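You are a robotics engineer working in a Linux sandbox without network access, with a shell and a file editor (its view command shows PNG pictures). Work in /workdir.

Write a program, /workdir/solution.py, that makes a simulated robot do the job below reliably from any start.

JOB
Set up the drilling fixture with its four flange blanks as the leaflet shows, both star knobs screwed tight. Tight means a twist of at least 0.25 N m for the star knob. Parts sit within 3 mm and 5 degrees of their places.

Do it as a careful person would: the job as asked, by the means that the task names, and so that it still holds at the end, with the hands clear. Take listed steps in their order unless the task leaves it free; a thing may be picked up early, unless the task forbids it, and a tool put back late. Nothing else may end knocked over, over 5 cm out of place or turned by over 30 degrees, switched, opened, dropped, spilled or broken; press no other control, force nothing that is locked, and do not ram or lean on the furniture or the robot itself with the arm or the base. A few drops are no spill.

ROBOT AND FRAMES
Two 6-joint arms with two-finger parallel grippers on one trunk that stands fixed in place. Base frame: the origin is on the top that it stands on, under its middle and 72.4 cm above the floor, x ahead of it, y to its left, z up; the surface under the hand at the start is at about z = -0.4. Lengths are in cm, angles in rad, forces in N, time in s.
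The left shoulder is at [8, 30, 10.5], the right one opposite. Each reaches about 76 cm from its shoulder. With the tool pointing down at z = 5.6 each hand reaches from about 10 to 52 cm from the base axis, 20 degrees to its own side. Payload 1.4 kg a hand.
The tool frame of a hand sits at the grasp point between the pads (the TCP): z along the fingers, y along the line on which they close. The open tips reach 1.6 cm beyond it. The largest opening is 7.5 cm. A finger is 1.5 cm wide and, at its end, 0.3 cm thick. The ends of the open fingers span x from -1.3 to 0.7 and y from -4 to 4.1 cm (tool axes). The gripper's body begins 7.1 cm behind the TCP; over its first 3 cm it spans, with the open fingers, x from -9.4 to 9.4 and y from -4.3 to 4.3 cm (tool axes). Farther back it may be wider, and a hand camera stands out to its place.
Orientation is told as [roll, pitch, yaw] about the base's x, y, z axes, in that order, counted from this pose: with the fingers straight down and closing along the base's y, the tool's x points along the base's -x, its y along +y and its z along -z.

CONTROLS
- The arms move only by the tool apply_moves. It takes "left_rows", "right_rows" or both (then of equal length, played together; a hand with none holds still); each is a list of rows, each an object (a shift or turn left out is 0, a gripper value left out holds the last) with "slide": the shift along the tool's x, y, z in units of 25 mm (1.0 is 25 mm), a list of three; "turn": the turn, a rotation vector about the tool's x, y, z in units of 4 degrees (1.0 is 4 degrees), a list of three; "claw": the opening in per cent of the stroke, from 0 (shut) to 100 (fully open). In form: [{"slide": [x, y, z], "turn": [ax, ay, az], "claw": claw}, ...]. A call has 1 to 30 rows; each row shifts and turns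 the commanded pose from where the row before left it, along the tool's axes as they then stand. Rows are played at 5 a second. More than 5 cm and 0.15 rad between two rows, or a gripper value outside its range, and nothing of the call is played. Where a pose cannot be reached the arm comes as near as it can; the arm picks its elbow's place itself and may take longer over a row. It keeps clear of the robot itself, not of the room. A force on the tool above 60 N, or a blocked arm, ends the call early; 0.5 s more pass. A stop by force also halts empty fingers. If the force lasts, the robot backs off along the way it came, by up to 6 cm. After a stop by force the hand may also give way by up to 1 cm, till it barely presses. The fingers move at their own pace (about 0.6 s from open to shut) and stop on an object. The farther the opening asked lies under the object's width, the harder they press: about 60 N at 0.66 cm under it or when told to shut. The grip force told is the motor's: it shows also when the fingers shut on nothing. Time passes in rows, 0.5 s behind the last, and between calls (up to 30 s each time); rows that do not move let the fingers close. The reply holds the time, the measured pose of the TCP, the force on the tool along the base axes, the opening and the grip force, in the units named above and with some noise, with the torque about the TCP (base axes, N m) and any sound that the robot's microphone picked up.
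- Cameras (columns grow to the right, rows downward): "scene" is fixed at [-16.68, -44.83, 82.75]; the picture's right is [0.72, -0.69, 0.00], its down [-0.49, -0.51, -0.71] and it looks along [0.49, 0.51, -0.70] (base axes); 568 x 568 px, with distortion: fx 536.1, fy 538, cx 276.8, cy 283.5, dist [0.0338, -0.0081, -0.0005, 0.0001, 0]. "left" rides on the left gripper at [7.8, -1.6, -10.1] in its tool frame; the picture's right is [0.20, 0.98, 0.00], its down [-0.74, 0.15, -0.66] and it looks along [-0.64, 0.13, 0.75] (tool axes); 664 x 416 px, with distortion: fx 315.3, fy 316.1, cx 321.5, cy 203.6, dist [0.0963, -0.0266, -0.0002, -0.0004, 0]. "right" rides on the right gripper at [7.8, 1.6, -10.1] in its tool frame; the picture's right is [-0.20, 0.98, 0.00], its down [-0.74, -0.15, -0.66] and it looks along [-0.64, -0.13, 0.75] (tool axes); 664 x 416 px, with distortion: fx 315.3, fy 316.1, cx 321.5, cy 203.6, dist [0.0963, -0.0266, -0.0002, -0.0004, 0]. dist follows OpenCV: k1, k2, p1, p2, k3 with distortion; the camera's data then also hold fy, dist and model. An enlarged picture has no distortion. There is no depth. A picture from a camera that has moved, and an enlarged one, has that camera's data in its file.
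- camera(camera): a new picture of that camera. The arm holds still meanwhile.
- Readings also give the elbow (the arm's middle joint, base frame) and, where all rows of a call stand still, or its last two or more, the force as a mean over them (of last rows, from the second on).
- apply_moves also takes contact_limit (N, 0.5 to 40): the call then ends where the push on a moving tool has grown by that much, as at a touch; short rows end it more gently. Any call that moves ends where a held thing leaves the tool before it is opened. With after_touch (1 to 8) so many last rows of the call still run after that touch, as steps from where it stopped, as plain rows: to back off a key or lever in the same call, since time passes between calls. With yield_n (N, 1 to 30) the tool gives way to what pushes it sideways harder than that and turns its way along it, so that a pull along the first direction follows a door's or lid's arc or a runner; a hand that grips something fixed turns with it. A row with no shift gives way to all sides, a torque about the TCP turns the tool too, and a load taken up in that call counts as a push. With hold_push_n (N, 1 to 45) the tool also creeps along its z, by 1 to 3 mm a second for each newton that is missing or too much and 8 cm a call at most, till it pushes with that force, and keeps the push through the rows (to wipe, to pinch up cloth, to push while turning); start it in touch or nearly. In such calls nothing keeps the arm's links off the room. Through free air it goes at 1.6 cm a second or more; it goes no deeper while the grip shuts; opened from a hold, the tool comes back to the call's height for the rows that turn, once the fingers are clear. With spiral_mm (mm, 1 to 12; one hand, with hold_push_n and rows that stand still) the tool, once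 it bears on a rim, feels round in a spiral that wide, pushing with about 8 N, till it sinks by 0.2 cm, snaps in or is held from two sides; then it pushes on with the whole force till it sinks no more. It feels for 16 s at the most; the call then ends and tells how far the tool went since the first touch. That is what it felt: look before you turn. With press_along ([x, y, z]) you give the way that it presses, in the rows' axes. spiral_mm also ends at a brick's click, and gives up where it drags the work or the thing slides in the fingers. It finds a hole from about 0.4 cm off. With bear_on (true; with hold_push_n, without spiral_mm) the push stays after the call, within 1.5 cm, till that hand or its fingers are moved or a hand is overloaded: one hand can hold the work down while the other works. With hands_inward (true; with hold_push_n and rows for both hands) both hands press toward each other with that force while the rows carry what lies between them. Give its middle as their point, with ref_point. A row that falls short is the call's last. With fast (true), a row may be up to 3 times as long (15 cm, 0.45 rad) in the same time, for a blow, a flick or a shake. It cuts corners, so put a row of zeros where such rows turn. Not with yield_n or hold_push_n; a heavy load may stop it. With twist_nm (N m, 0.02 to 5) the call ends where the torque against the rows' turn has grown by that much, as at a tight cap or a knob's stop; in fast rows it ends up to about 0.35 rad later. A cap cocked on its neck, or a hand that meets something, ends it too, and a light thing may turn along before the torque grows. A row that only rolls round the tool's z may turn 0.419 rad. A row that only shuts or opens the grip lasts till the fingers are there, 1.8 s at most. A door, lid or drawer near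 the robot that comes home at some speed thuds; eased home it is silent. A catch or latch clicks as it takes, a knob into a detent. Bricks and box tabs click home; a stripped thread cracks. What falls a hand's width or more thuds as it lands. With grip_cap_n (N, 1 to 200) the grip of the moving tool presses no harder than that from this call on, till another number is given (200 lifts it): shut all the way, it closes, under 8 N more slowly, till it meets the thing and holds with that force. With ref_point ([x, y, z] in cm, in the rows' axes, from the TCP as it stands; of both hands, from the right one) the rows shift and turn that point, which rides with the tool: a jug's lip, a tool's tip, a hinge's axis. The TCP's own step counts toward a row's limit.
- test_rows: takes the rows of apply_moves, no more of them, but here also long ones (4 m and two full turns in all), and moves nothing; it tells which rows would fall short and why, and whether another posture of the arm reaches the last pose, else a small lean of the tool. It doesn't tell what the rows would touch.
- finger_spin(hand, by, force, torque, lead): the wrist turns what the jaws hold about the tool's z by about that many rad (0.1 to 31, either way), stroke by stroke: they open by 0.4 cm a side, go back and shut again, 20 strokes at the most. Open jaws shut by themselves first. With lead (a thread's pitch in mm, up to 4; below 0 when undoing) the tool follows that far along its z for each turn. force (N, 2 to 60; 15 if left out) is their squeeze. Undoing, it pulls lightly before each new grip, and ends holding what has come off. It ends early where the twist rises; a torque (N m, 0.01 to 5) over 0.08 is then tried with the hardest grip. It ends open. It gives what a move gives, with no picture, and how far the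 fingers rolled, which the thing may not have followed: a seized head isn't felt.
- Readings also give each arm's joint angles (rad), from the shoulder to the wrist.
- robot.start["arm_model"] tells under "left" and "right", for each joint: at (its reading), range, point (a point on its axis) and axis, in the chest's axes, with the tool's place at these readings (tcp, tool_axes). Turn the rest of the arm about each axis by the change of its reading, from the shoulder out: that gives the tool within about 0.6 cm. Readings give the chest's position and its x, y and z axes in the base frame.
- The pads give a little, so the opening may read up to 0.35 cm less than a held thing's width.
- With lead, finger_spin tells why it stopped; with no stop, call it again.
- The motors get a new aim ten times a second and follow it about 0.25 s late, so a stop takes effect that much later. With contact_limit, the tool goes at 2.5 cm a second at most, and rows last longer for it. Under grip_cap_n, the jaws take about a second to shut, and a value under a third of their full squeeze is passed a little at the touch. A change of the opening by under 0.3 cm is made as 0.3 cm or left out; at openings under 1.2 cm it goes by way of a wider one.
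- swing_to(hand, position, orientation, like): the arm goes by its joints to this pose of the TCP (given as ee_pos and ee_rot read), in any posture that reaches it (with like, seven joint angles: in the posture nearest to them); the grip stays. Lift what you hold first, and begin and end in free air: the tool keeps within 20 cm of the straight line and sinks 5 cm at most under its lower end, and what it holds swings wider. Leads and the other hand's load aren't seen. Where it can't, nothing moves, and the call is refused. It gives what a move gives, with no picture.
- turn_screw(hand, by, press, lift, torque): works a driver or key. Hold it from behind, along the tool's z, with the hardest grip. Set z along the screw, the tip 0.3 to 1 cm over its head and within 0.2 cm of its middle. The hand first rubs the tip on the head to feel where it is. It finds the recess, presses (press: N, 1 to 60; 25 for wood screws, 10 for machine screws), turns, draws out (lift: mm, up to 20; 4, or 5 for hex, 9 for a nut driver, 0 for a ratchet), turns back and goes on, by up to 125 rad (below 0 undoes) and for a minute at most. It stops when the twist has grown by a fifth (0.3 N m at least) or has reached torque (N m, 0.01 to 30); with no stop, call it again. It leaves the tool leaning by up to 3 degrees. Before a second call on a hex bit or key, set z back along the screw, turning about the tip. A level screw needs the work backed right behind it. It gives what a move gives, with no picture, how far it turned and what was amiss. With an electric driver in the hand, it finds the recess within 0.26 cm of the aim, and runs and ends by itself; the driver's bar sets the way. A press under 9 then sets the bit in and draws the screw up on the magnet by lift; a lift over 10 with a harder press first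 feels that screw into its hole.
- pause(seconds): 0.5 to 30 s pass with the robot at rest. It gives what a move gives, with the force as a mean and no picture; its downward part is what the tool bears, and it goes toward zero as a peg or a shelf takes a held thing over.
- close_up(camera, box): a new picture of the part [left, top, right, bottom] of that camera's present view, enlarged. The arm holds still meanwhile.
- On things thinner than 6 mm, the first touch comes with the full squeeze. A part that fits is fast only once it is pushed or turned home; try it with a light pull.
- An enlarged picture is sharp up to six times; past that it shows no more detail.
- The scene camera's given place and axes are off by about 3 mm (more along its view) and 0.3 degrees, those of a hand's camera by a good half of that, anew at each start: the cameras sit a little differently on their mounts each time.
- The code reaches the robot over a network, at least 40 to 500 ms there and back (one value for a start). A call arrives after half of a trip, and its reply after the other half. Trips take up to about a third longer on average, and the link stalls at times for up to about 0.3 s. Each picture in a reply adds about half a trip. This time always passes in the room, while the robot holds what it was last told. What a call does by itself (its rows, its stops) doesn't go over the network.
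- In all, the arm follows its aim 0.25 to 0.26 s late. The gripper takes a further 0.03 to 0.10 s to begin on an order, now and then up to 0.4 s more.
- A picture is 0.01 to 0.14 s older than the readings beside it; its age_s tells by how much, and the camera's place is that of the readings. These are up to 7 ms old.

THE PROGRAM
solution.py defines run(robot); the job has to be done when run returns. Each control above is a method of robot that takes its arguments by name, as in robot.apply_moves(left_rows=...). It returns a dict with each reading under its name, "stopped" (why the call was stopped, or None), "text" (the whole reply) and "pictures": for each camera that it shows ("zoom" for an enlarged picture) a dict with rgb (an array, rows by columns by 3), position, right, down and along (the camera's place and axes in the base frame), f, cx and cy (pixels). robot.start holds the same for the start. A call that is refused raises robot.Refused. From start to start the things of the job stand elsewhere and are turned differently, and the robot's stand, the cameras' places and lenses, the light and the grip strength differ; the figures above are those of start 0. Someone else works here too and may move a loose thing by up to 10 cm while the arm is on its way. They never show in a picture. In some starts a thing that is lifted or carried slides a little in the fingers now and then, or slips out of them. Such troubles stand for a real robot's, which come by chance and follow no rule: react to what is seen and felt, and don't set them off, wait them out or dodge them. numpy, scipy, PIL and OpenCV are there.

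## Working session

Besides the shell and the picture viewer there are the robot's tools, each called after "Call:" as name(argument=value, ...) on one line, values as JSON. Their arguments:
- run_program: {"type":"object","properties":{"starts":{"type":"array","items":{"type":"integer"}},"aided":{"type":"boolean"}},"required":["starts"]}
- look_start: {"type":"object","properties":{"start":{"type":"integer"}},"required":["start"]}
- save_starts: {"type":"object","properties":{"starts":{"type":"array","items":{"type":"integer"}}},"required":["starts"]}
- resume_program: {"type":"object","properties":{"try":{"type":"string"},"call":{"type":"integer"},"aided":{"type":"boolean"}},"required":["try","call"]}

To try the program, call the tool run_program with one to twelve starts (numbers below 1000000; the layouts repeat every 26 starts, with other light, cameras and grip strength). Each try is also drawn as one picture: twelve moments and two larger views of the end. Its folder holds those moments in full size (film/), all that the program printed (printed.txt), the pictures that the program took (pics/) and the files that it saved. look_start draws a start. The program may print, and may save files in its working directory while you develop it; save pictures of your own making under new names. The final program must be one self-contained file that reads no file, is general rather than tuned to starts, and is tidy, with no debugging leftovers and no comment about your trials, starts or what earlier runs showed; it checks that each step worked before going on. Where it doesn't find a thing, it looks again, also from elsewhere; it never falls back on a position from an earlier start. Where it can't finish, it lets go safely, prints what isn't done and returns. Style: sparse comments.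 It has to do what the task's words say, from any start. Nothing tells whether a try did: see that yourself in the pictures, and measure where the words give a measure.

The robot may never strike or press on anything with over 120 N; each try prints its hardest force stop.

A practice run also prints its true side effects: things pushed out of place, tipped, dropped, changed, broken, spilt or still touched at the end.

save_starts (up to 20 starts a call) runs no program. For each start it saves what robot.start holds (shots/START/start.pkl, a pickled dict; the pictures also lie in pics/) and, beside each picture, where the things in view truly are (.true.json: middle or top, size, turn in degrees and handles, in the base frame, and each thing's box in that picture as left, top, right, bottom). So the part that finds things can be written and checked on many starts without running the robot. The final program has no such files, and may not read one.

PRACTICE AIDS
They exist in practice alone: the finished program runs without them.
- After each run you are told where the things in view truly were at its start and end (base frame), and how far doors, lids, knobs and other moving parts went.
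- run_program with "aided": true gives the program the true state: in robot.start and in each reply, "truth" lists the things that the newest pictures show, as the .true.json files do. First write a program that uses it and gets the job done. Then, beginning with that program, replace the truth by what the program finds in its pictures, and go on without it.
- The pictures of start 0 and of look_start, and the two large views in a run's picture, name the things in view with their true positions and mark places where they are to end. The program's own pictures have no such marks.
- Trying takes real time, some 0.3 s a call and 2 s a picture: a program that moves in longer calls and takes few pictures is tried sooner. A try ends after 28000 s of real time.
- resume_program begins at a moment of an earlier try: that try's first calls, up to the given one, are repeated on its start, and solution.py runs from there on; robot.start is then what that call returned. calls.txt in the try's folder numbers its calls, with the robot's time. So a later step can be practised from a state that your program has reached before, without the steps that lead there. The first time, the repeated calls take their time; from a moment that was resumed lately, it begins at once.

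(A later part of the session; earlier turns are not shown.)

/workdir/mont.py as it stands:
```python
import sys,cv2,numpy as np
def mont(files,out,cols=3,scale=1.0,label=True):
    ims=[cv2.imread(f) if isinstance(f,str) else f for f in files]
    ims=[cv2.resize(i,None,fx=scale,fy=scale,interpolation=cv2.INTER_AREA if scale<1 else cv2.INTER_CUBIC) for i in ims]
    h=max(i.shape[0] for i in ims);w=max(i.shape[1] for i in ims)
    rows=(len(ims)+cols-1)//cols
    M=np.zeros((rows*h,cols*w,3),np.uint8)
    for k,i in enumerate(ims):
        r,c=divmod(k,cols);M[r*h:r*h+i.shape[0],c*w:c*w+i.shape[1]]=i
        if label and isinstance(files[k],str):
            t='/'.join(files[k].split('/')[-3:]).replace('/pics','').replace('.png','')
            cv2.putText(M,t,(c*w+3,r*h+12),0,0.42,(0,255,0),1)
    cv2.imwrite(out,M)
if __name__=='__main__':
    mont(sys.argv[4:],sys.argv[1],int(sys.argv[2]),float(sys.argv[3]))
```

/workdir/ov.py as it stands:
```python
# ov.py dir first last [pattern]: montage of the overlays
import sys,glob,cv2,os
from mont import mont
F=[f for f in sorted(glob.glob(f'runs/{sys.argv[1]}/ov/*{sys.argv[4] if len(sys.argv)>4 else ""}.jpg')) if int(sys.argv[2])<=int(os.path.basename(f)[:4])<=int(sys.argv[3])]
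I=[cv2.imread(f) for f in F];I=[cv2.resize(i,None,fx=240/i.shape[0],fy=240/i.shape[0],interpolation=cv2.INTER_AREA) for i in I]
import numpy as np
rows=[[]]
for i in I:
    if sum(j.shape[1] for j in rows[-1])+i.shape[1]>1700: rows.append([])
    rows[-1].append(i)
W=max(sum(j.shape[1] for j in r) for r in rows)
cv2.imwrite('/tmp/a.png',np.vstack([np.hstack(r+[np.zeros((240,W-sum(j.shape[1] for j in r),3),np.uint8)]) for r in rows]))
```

View /tmp/a.png

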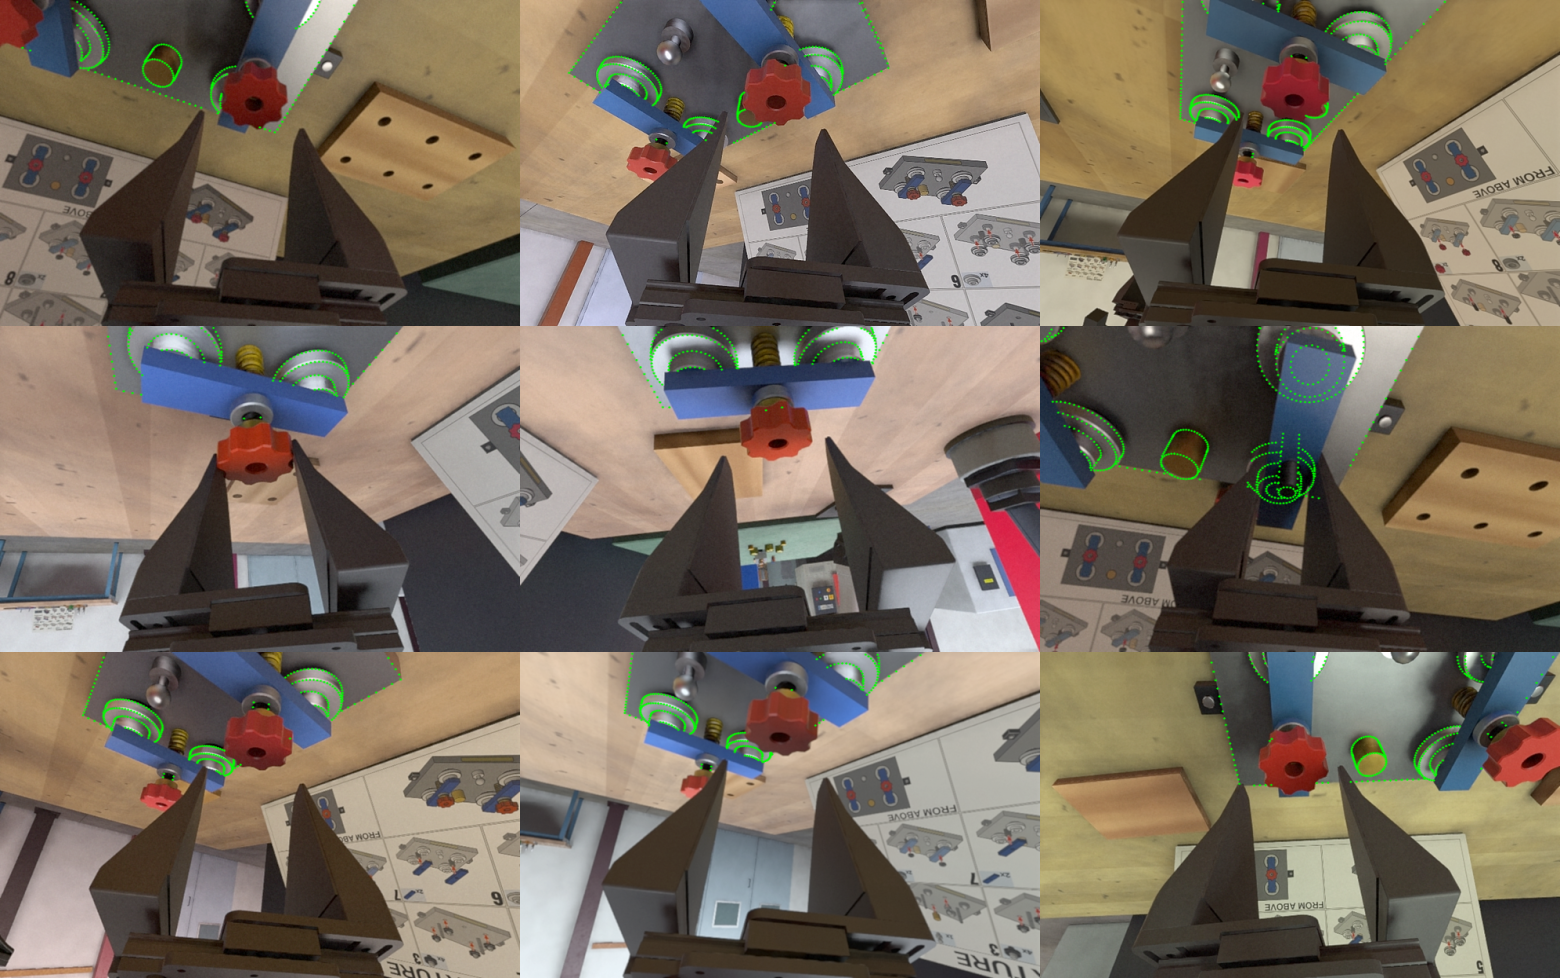

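```bash
cd /workdir && awk '/PICK ball/{p=1} p' runs/027_start13/log.txt | cut -c1-130 | head -50; python ov.py 027_start13 160 240 spot
```

```text
166 264s PICK ball left 71.7 21.3 1.5; lean 150 w 1.2 price 79.1 -> 19.9 -13.2 -0.6;
167 275s   travel right lag -6. 7. 3. 2. 2. -10.;
168 280s   travel left lag 6. 23. -6. -0. -1. 7.;
169 280s   spot ball 0.78 1.00 moved 0.02 0.24 0.45; tilt 96 low 0.41
171 282s   spot ball 0.77 0.78 moved 0.15 -0.16 -0.35; tilt 90 low 0.05
172 285s PRINT Trying again: the ball has moved
172 285s PICK ball left 71.8 21.4 1.6; lean 128 w 1.2 price 90.7 -> -2.8 -22.2 -0.6;
173 292s   travel left lag -4. -24. 54. -19. 14. -11.;
175 292s   spot ball 0.24 0.90 moved 0.06 0.02 0.14; tilt 89 low 0.17
175 292s PRINT Trying again: the ball is not where it was
186 307s   travel left lag -8. -31. 24. 12. 17. 9.;
187 307s PICK ball left 72. 21.4 1.5; lean 150 w 1.2 price 120.1 -> 21.9 -9.8 -0.6;
188 314s   travel left lag 4. 27. -25. -20. -15. -14.;
189 314s   spot ball 0.72 1.00 moved -0.33 0.09 0.03; tilt 96 low -0.03
191 316s   spot ball 0.79 0.83 moved 0.15 -0.42 -0.01; tilt 96 low -0.04
196 324s   settle -0.8 0.7 -0.7 0.2 0.9 -0.2;
199 329s PRINT Trying again: the fingers missed the ball
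199 329s PICK ball left 71.8 21.1 1.5; lean 142 w 1.2 price 117.8 -> 17.3 -6. -0.6;
200 335s   travel left lag -4. 31. -13. 8. 3. -13.;
202 335s   spot ball 0.07 1.01 moved 0.09 0.27 0.04; tilt 94 low -0.01
202 335s PRINT Trying again: the ball is not where it was
202 335s PICK ball left 74.2 23.9 2. ; lean 67 w 2.2 price 71.5 -> -4.8 -20.1 -0.6;
203 347s   travel left lag -3. 29. 2. -10. -7. -12.;
204 347s   spot ball 0.80 0.89 moved -0.34 0.27 -0.41; tilt 98 low 0.11
206 349s   spot ball 0.75 0.94 moved 0.04 -0.25 -0.15; tilt 97 low -0.02
211 357s PRINT Trying again: the left hand does not get there
211 357s PICK ball left 73.9 24. 1.5; lean 60 w 1.2 price 100.9 -> -7.4 -12.1 -0.6;
212 361s   travel left lag -6. 25. -6. -31. 14. 11.;
213 361s   spot ball 0.75 0.71 moved 0.28 -0.25 0.04; tilt 96 low 0.03
215 363s   spot ball 0.67 0.66 moved 0.23 -1.06 0.79; tilt 93 low 0.82
216 366s PRINT Trying again: the ball has moved
216 366s PICK ball left 74.4 22.6 2.3; lean -38 w 1.8 price 40.0 -> -12. -15.7 0.9;
217 384s   travel left lag -4. 21. 8. -1. 5. 5.;
218 384s   spot ball 0.71 1.00 moved -0.03 0.53 -0.7 ; tilt 97 low 0.11
218 384s PRINT Trying again: the ball lies otherwise than planned for
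218 384s PICK ball left 74.3 23.2 1.6; lean -38 w 1.2 price 117.9 -> 21.9 -7.2 -0.6;
219 389s   travel left lag 5. 27. -18. 18. -10. 9.;
220 389s   spot ball 0.75 1.00 moved 0.04 0.34 -0.15; tilt 97 low -0.03
222 391s   spot ball 0.77 0.84 moved -0.28 -0.58 0.65; tilt 97 low 0.62
227 399s PRINT Trying again: the left hand does not get there
227 399s PICK ball left 74.1 22.9 2.1; lean 52 w 2.2 price 76.3 -> -10. -16. 0.9;
228 414s   travel left lag -5. 30. -8. 1. 0. -7.;
229 414s   spot ball 0.66 0.89 moved -0.09 -0.8 -0.43; tilt 97 low 0.19
229 414s PRINT Trying again: the ball lies otherwise than planned for
229 414s PICK ball left 74. 22.1 1.7; lean -38 w 1.2 price 108.5 -> -12.2 -13.5 -0.6;
230 426s   travel left lag -1. 25. 9. -12. 3. 8.;
231 426s   spot ball 0.77 1.00 moved 0.09 -0.18 -0.23; tilt 97 low -0.04
233 428s   spot ball 0.45 0.81 moved 0.06 -0.07 -0.1 ; tilt 82 low -0.30
234 430s PRINT Trying again: the ball has moved
234 430s PICK ball left 74.2 21.9 1.7; lean 52 w 1.8 price 54.0 -> 21.1 -8.8 0.9;
```

View /tmp/a.png

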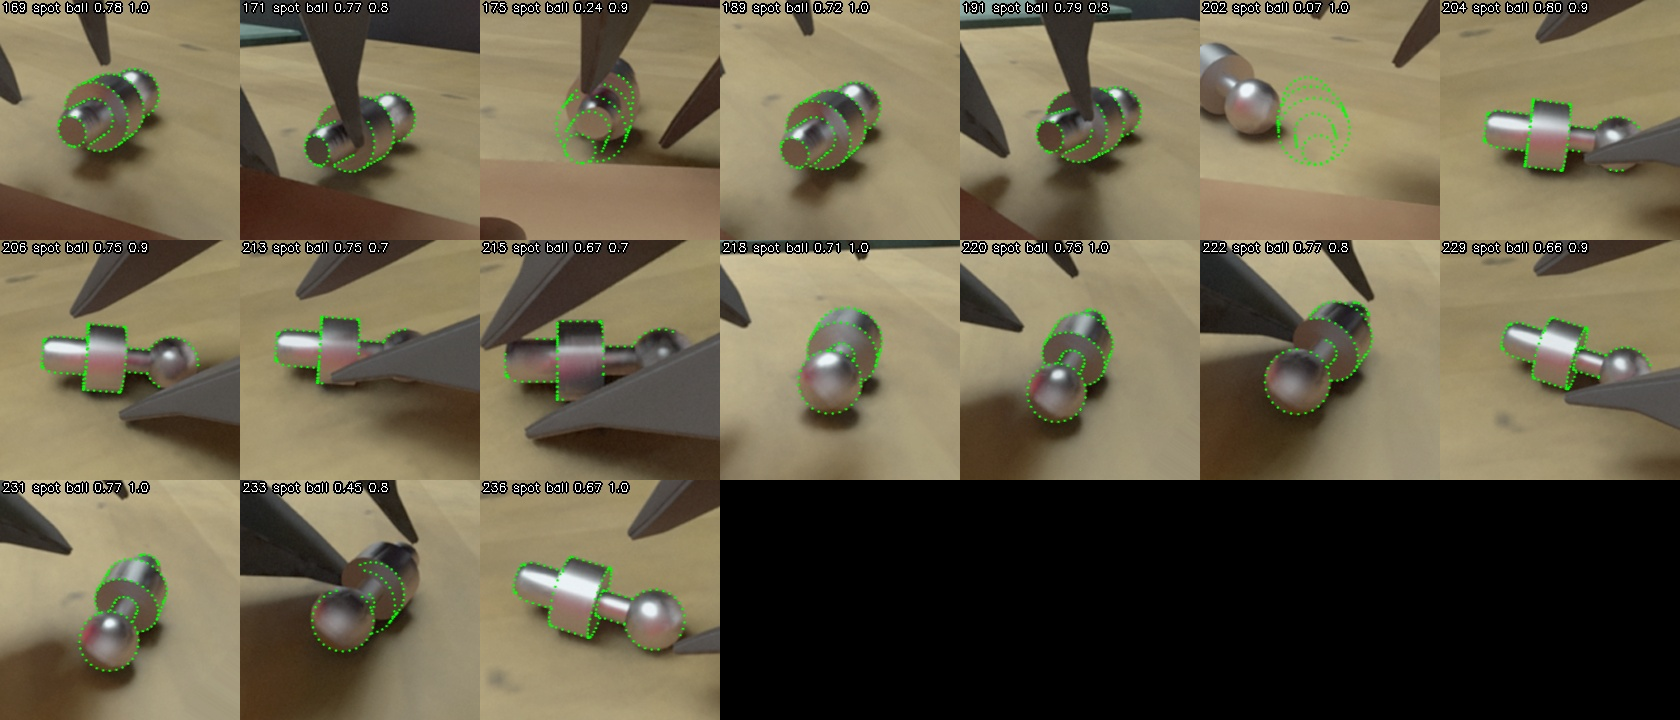

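```bash
cd /workdir && wc -l src/*.py && ls runs | tail -20 && df -h /workdir | tail -1 && free -m
```

```text
    94 src/10_base.py
    81 src/20_kin.py
    94 src/25_clear.py
   164 src/30_shapes.py
    43 src/35_parts.py
   174 src/40_view.py
    70 src/50_room.py
    64 src/55_calib.py
    61 src/58_route.py
   333 src/60_arm.py
    95 src/65_find.py
   190 src/70_spot.py
   170 src/75_survey.py
   183 src/80_plan.py
   252 src/85_handle.py
   121 src/87_knob.py
    92 src/90_job.py
    28 src/95_run.py
  2309 total
018_start0
019_start0
020_start0
021_start0
022_start0
023_start24
024_start24
025_start24
026_start13
026_start2
026_start5
026_start9
027_start1
027_start11
027_start12
027_start13
027_start16
027_start22
027_start3
027_start6
/dev/vda        252G  5.2G   77G   7% /
               total        used        free      shared  buff/cache   available
Mem:            3984         375        3425          13         429        3608
Swap:              0           0           0
```

```bash
cd /workdir && cat src/70_spot.py src/75_survey.py
```

```text
# ---------------------------------------------------------------- finding the parts

RESTING_TILTS = {'pin': (0, 25, 51, 90, 128, 180), 'ball': (0, 96), 'puck': (0, 90, 180), 'spring': (0, 90),
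                 'flange': (0, 25, 90, 132, 180), 'washer': (0, 30, 90), 'knob': (0, 48, 90, 180),
                 'clamp': (0, 39, 90, 180)}
DIRECTIONS = 12


def coarse_scale(kind):
    return 5 if kind == 'clamp' else 9


@functools.lru_cache(None)
def templates(kind, elevation, distance):
    """A part's edges in all its resting poses, seen from the south: column, row and direction of each point."""
    solid, turns, cells, sizes = SOLIDS[kind], [], [], []
    R = about(0, -PI / 2 - elevation * DEG)
    view = View(np.zeros((201, 201, 1), np.uint8), coarse_scale(kind) * distance, (100, 100), frame(-distance * R[:, 2], R))
    for tilt in RESTING_TILTS[kind]:
        headings = range(0, 360, {'clamp': 6, 'ball': 8, 'pin': 10}.get(kind, 15))
        if tilt in (0, 180):
            headings = {'clamp': range(0, 180, 6), 'knob': range(0, 45, 9)}.get(kind, [0])
        for heading in headings:
            turn = about(2, heading * DEG) @ about(0, tilt * DEG)
            _, uv, across = outline(view, solid, frame(-turn @ solid.middle, turn))
            direction = np.round(np.arctan2(across[:, 1], across[:, 0]) / PI * DIRECTIONS) % DIRECTIONS
            turns.append(turn)
            cells.append(np.c_[np.round(uv - 100), direction][np.linspace(0, len(uv) - 1, 64).astype(int)])
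            sizes.append(len(uv) * solid.spacing)
    return np.array(turns), np.array(cells, np.int32), np.array(sizes)


def edge_layers(crop):
    """At half the crop's size: how clearly an edge of each direction passes each pixel."""
    strength = norm(crop.slopes(), axis=2)
    clear = strength / (1 + 0.5 * strength + 0.5 * cv2.dilate(strength, np.ones((3, 3), np.uint8)))
    a = 2 * PI * np.arange(DIRECTIONS) / DIRECTIONS
    layers = np.maximum(crop.slopes() @ np.float32([np.cos(a), np.sin(a)]) / (strength[..., None] + 1e-6), 0) ** 2
    layers = cv2.dilate(layers * clear[..., None], np.ones((3, 3), np.uint8))
    layers = cv2.GaussianBlur(layers, (0, 0), 1.3)[::2, ::2]
    return layers - 0.5 * cv2.GaussianBlur(layers, (0, 0), 4)


def guesses(crop, layers, kind, reach):
    """The resting poses of a part that match the middle of the crop best, with their merits."""
    scale = coarse_scale(kind)
    sight, distance = crop.pose[:3, 2], crop.f / scale / 2
    turns, cells, sizes = templates(kind, 7 * round(np.arcsin(-sight[2]) / DEG / 7), 18 if distance < 30 else 70)
    way = np.arange(-int(reach * scale), int(reach * scale) + 1)
    spots = np.array([(u, v) for u in way for v in way[u % 2::2]]) + crop.centre.astype(int) // 2
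    stride = np.array([DIRECTIONS, DIRECTIONS * layers.shape[1], 1], np.int32)
    scores = np.array([layers.take((spots @ stride[:2])[:, None] + c @ stride, mode='clip').mean(1) for c in cells])
    merits = (scores.max(1) - 0.12 + 0.04 * (turns[:, 2, 2] > 0.99)) * sizes ** 0.5
    bearing = about(2, np.arctan2(crop.pose[1, 0], crop.pose[0, 0]))
    found = []
    for k in np.argsort(-merits)[:16]:
        R = bearing @ turns[k]
        if scores[k].max() > 0.2 and all(angle_between(R[:, 2], pose[:3, 2]) > 0.4 for _, _, pose in found):
            middle = crop.pose[:3, 3] + distance * crop.rays(2 * spots[scores[k].argmax()])
            found.append((merits[k], kind, frame(middle - R @ SOLIDS[kind].middle, R)))
    return found[:6 if kind == 'pin' else 3]


def grounded(room, solid, pose, eye):
    """The poses along the line of sight in which the solid rests on the table, a board or the plate."""
    middle = apply(pose, solid.middle)
    ray = (middle - eye) / (middle - eye)[2]
    lowest = apply(pose, solid.hull)[:, 2].min()
    tops = [thing.blocks()[0] for thing in room.furniture if thing.kind in ('plate', 'board')]

    def depth(top, level):
        return top.distance(np.r_[(middle + ray * (level - lowest))[:2], top.pose[2, 3]])

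    levels = [top.pose[2, 3] + top.half[2] for top in tops]
    levels = [level for top, level in zip(tops, levels) if depth(top, level) < -0.2]
    if not levels or all(depth(top, room.level) > 0 for top in tops):
        levels.append(room.level)
    return [shifted(pose, ray * (level - lowest)) for level in levels]


def swayed(solid, pose, x):
    """The pose shifted, and turned about the solid's middle, along the base's axes."""
    R = rot(x[3:6]) @ pose[:3, :3]
    return frame(apply(pose, solid.middle) + x[:3] - R @ solid.middle, R)


def colours(view, thing):
    """Lower quartile, median and upper quartile of the thing's tones; lightness counts from its surroundings."""
    middle = apply(inverse(view.pose), thing.centre())
    way = np.linspace(-1.4, 1.4, 27) * thing.solid.reach
    uv = view.pixels(middle + np.array(list(itertools.product(way, way, [0]))))
    uv = uv[view.shows(uv)]
    back = inverse(thing.pose)
    behind = view.pose[:3, 3] + view.rays(uv) * (middle[2] + 2 * thing.solid.reach)
    own = thing.solid.hides(apply(back, behind), apply(back, view.pose[:3, 3]))
    if own.all() or not own.any():
        return np.zeros((3, 3))
    tones = sample(view.tones(1.0), uv)
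    return np.percentile(tones[own] - [np.percentile(tones[~own, 0], 70), 0, 0], [20, 50, 80], axis=0).T


def looks_like(kind, tones):
    light, red, yellow = tones
    grey = -0.25 < yellow[0] < 0.27 and -0.17 < red[0] < 0.24
    return {'pin': grey and light[0] < -0.12, 'puck': yellow[2] > 0.5 and 0.1 < red[2] < 0.7,
            'spring': yellow[0] > 0.6 and red[1] < 0.6, 'knob': red[0] > 0.27 and red[1] > 0.75 * yellow[1],
            'clamp': yellow[1] < -0.14 and red[0] < -0.05}.get(kind, grey and light[1] > -0.7)


def refit(view, thing, covers, sigma=(0.5, 0.5, 0.3, 0.12, 0.12, 0.2), span=0.3, last_width=None):
    """Fits a part's pose to the picture; 'score' is the share of its edges that are there."""
    solid, pose = thing.solid, thing.pose
    scale = view.f / norm(thing.centre() - view.pose[:3, 3])
    fit = fit_edges(lambda x: staged(view, view.pose, [Thing(thing.kind, swayed(solid, pose, x))], covers),
                    sigma, span * scale, last_width=last_width or max(0.9, 0.045 * scale))
    found = Thing(thing.kind, swayed(solid, pose, fit.x))
    found.score, found.eye = fit.weakest, view.pose[:3, 3]
    found.shown = fit.count / max(len(solid.edges(apply(inverse(found.pose), view.pose[:3, 3]))[0]), 1)
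    evidence = fit.weakest - 0.25 + 0.05 * (found.pose[2, 2] > 0.95)
    facing = abs(found.pose[:3, 2] @ unit(found.eye - found.centre()))
    if facing < 0.3 and thing.kind in ('washer', 'clamp') or facing > 0.93 and thing.kind == 'ball':
        evidence *= 0.4
    found.merit = evidence * (fit.count * solid.spacing) ** 0.5
    found.quality = evidence * min(found.shown, 1) ** 2
    return found


def identify(room, view, point, kinds, reach=1.7):
    """The part that the picture shows near the point, if any."""
    crop = view.facing(point, reach + 3.3, 18)
    layers = edge_layers(crop)
    found = [(*guess, crop) for kind in kinds if kind != 'clamp' for guess in guesses(crop, layers, kind, reach)]
    if 'clamp' in kinds and (len(kinds) == 1 or np.percentile(crop.tones(1.0)[60:-60, 60:-60, 2], 15) < -0.12):
        crop = view.facing(point, 13, 10)
        found += [(*guess, crop) for guess in guesses(crop, edge_layers(crop), 'clamp', 6.5)]
    found = sorted((guess for guess in found if looks_like(guess[1], colours(guess[3], Thing(*guess[1:3])))),
                   key=lambda guess: -guess[0])
    scale = np.clip(view.f / norm(point - view.pose[:3, 3]), 12, 24)
    best = None
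    for merit, kind, guess, _ in found[:8]:
        if merit < 0.55 * found[0][0]:
            break
        for pose in grounded(room, SOLIDS[kind], guess, view.pose[:3, 3]):
            near = view.facing(Thing(kind, pose).centre(), 1.4 * SOLIDS[kind].reach, scale)
            thing = refit(near, Thing(kind, pose), room.near(Thing(kind, pose)))
            if (best is None or thing.merit > best.merit) and looks_like(kind, colours(near, thing)):
                best = thing
    if best:
        best.quality *= min(1, view.f / norm(point - view.pose[:3, 3]) / 12)
    return best


def notable_points(room, view):
    """Places on the table where edges of many directions meet."""
    scale = view.f / norm(view.on_level(np.array(view.free.shape[::-1]) * [0.5, 0.4], room.level) - view.pose[:3, 3])
    field = view.edge_field(0.7)
    found = np.zeros((0, 3))
    for blur in (0.9 * max(scale, 6), 0.55 * max(scale, 6)):
        variety = cv2.GaussianBlur(norm(field, axis=2), (0, 0), blur) - norm(cv2.GaussianBlur(field, (0, 0), blur), axis=2)
        variety -= np.median(variety[view.free > 0]) if view.free.any() else 0
        peaks = np.argwhere((variety == cv2.dilate(variety, np.ones((5, 5)))) & (variety > 0.8 / max(blur, 9)))
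        for peak in peaks[np.argsort(-variety[tuple(peaks.T)])]:
            point = view.on_level(peak[::-1], room.level + 1.5)
            if (norm(found - point, axis=1) > 1.8).all():
                found = np.vstack([found, point])
    sharp = view.f / norm(found - view.pose[:3, 3], axis=1) > 5
    return found[sharp & room.is_open(found)]


def in_line(view, thing, point, margin):
    """Whether the point lies before or behind the thing."""
    hull = cv2.convexHull(np.float32(view.project(apply(thing.pose, thing.solid.hull))))
    inward = cv2.pointPolygonTest(hull, tuple(view.project(point)), True)
    return inward > -margin * view.f / norm(point - view.pose[:3, 3])


def search(room, view, kinds, known=()):
    """The parts that the picture shows besides the known ones."""
    view, found, kept = room.bare(view), [], []
    for point in notable_points(room, view):
        if not any(in_line(view, thing, point, 0.6) for thing in known):
            thing = identify(room, view, point, kinds)
            if thing and thing.score > 0.38 and thing.shown > 0.3:
                found.append(thing)
    for thing in sorted(found, key=lambda t: -t.merit):
        if not any(in_line(view, other, thing.centre(), 0.1) for other in [*known, *kept]):
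            kept.append(thing)
    return kept


# ---------------------------------------------------------------- keeping track of the parts

COUNTS = {'pin': 4, 'ball': 1, 'puck': 1, 'spring': 2, 'flange': 4, 'clamp': 2, 'washer': 2, 'knob': 2}


def crossing(first, second):
    """Where the lines of sight of two sightings pass each other, and how closely."""
    rays = unit([first.centre() - first.eye, second.centre() - second.eye])
    A = rays.T * [1, -1]
    along = np.linalg.solve(A.T @ A + 0.02 * np.eye(2), A.T @ (second.centre() - first.centre()))
    ends = np.array([first.centre(), second.centre()]) + np.clip(along, -2.6, 2.6)[:, None] * rays
    return ends.mean(0), norm(ends[0] - ends[1])


class Survey:
    """Gathers sightings from all cameras and keeps the likeliest ones as the room's loose parts."""
    SURE, SETTLED = 0.16, 0.5

    def __init__(self, rig):
        self.rig, self.room, self.sightings = rig, rig.room, []
        cells = np.array(list(itertools.product(np.arange(-63, 64, 3.0), np.arange(-45, 43, 3.0), [-PLATE_HEIGHT])))
        cells[(abs(cells[:, :2]) < np.divide(PLATE_SIZE, 2)).all(1), 2] = 0
        cells = cells[self.room.is_open(apply(self.room.plate, cells))]
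        self.cells = apply(self.room.plate, cells)
        self.likely = np.exp(-(cells[:, 0] / 50) ** 4 - (cells[:, 1] / 33) ** 4) + 0.02
        self.unseen = self.likely.copy()

    def wanted(self, kind):
        taken = self.room.fitted + [arm.held for arm in self.rig.arms if arm.held]
        return COUNTS[kind] - sum(thing.kind == kind for thing in taken)

    def missing(self):
        return [kind for kind in COUNTS if
                sum(thing.kind == kind and thing.weight > self.SURE for thing in self.room.loose) < self.wanted(kind)]

    def choose(self):
        self.room.loose = chosen = []
        for thing in sorted(self.sightings, key=lambda t: -t.weight):
            if sum(other.kind == thing.kind for other in chosen) < self.wanted(thing.kind) and not any(
                    block.distance(thing.centre()) < -0.1 or norm(other.centre()[:2] - thing.centre()[:2]) < 1
                    for other in chosen for block in other.blocks()):
                chosen.append(thing)

    def add(self, thing):
        thing.weight = thing.quality
        for other in self.sightings:
            middle, gap = crossing(thing, other)
            if other.kind == thing.kind and gap < 1.1:
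                apart = norm(thing.centre() - other.centre())
                other.weight = other.weight + thing.weight if norm(thing.eye - other.eye) > 3 else max(other.weight, thing.weight)
                if thing.quality > other.quality:
                    other.pose, other.quality, other.eye = thing.pose, thing.quality, thing.eye
                if apart > 1:
                    other.pose = shifted(other.pose, middle - other.centre())
                break
        else:
            self.sightings.append(thing)
        self.choose()

    def forget(self, thing):
        self.sightings = [other for other in self.sightings if other is not thing and (
            other in self.room.loose or norm(other.centre() - thing.centre()) > 3)]
        self.choose()

    def doubt(self, point, radius):
        """Marks the surroundings of a point as not yet seen."""
        self.unseen = np.maximum(self.unseen, 2 / (1 + (norm((self.cells - point)[:, :2], axis=1) / radius) ** 3))

    def visible(self, view):
        eye = view.pose[:3, 3]
        ring = self.cells[:, None] + np.array([(1.5, 0, 0), (-1.5, 0, 0), (0, 1.5, 0), (0, -1.5, 0), (0, 0, 3)])
        shown = view.shows(view.project(ring)).all(1) & (apply(inverse(view.pose), self.cells)[:, 2] > 8)
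        lines = self.cells[:, None] + np.array([1, 2.5, 4])[:, None] * unit(eye - self.cells)[:, None]
        for thing in self.room.furniture:
            if thing.kind in ('plate', 'board'):
                shown &= (thing.blocks()[0].distance(lines + 0.5 * EZ) > 0).all(1) | (
                    thing.blocks()[0].distance(self.cells + 0.5 * EZ) < 0)
        return shown * np.clip(view.f / norm(self.cells - eye, axis=1) / 7 - 0.65, 0, 0.9)

    def note(self, view):
        known = [thing for thing in self.room.loose if thing.weight > self.SETTLED]
        for thing in search(self.room, view, [kind for kind in COUNTS if self.wanted(kind)], known):
            self.add(thing)
        self.unseen *= 1 - self.visible(self.room.bare(view))

    def from_above(self):
        """Searches enlarged scene pictures of what is not yet seen."""
        waiting = self.unseen * self.room.bare(self.rig.overlook()).shows(self.rig.scene.project(self.cells + EZ))
        while waiting.max() > 0.3 and self.missing():
            uv = self.rig.scene.project(self.cells)
            middle = np.argmax((cdist(uv, uv, 'chebyshev') < 80) @ waiting)
            view = self.rig.overlook(self.cells[middle], 100 / self.rig.scene.f * apply(
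                inverse(self.rig.scene.pose), self.cells[middle])[2])
            self.note(view)
            waiting[(abs(uv - uv[middle]) < 80).all(1)] = 0
        for thing in list(self.room.loose):
            if thing.weight < self.SURE:
                self.note(self.rig.overlook(thing.centre(), 2 * thing.solid.reach))

    def from_nearby(self):
        """Takes a hand camera to where it sees most of what is not yet seen."""
        options = []
        for cell in self.rig.random.choice(len(self.cells), 6, p=self.unseen ** 2 / (self.unseen ** 2).sum()):
            for arm in self.rig.arms:
                for q in arm.viewpoints(self.cells[cell], 20, 40, 100)[:6]:
                    options.append((self.unseen @ self.visible(arm.outlook(q)) / (1 + 0.1 * abs(q - arm.q).max()), arm, q))
        for _, arm, q in sorted(options, key=lambda option: -option[0])[:5]:
            with contextlib.suppress(Trouble):
                self.rig.use(arm)
                arm.travel(q)
                return self.note(arm.look())
        return None

    def complete(self, kinds=tuple(COUNTS), views=20):
        """Looks on until all parts of these kinds are found."""
        for count in range(views):
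            if set(kinds) & set(self.missing()):
                if count == 10:
                    self.unseen = np.maximum(self.unseen, self.likely)
                    for arm in self.rig.arms:
                        self.rig.use(arm)
                if count in (0, 10):
                    self.from_above()
                else:
                    self.from_nearby()
        return not set(kinds) & set(self.missing())


def find_fixture(rig):
    for choice in (0, 2, 5, 7):
        for arm in rig.arms:
            arm.rest = arm.resting_postures()[choice]
            arm.park()
        whole = rig.overlook()
        plate = find_plate(rig, whole)
        if plate is not None:
            return plate, whole
    raise Trouble('the fixture plate is not in sight')


def look_round(rig):
    """Finds the furniture, calibrates both arms on the plate and takes stock of the parts."""
    room = rig.room
    room.plate, whole = find_fixture(rig)
    room.level = room.plate[2, 3] - PLATE_HEIGHT
    fixed = room.furniture = fixture(room.plate) + [find_leaflet(room, [whole])]
    places = [apply(room.plate, (28 * side, 7, -1)) for _, side in BOARDS]
    boards = [find_board(room, rig.overlook(place, 22), *board) for place, board in zip(places, BOARDS)]
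    views = []
    for arm in sorted(rig.arms, key=lambda a: -norm(a.true.base - room.plate[:3, 3])):
        views += arm.calibrate()
        for k, place in enumerate(places):
            for q in arm.viewpoints(place, 30, 45)[:2]:
                if boards[k][0] < 0.5:
                    with contextlib.suppress(Trouble):
                        arm.travel(q)
                        boards[k] = max(boards[k], find_board(room, arm.look(), *BOARDS[k]), key=lambda pair: pair[0])
        arm.park()
    room.origin = np.mean([arm.calibration.values[:3] for arm in rig.arms], axis=0)
    room.furniture = fixed + [board for score, board in boards if score > 0.25]
    survey = Survey(rig)
    survey.from_above()
    for view in views:
        if survey.missing():
            survey.note(view)
    survey.complete()
    room.unknown_height = 0
    return survey
```

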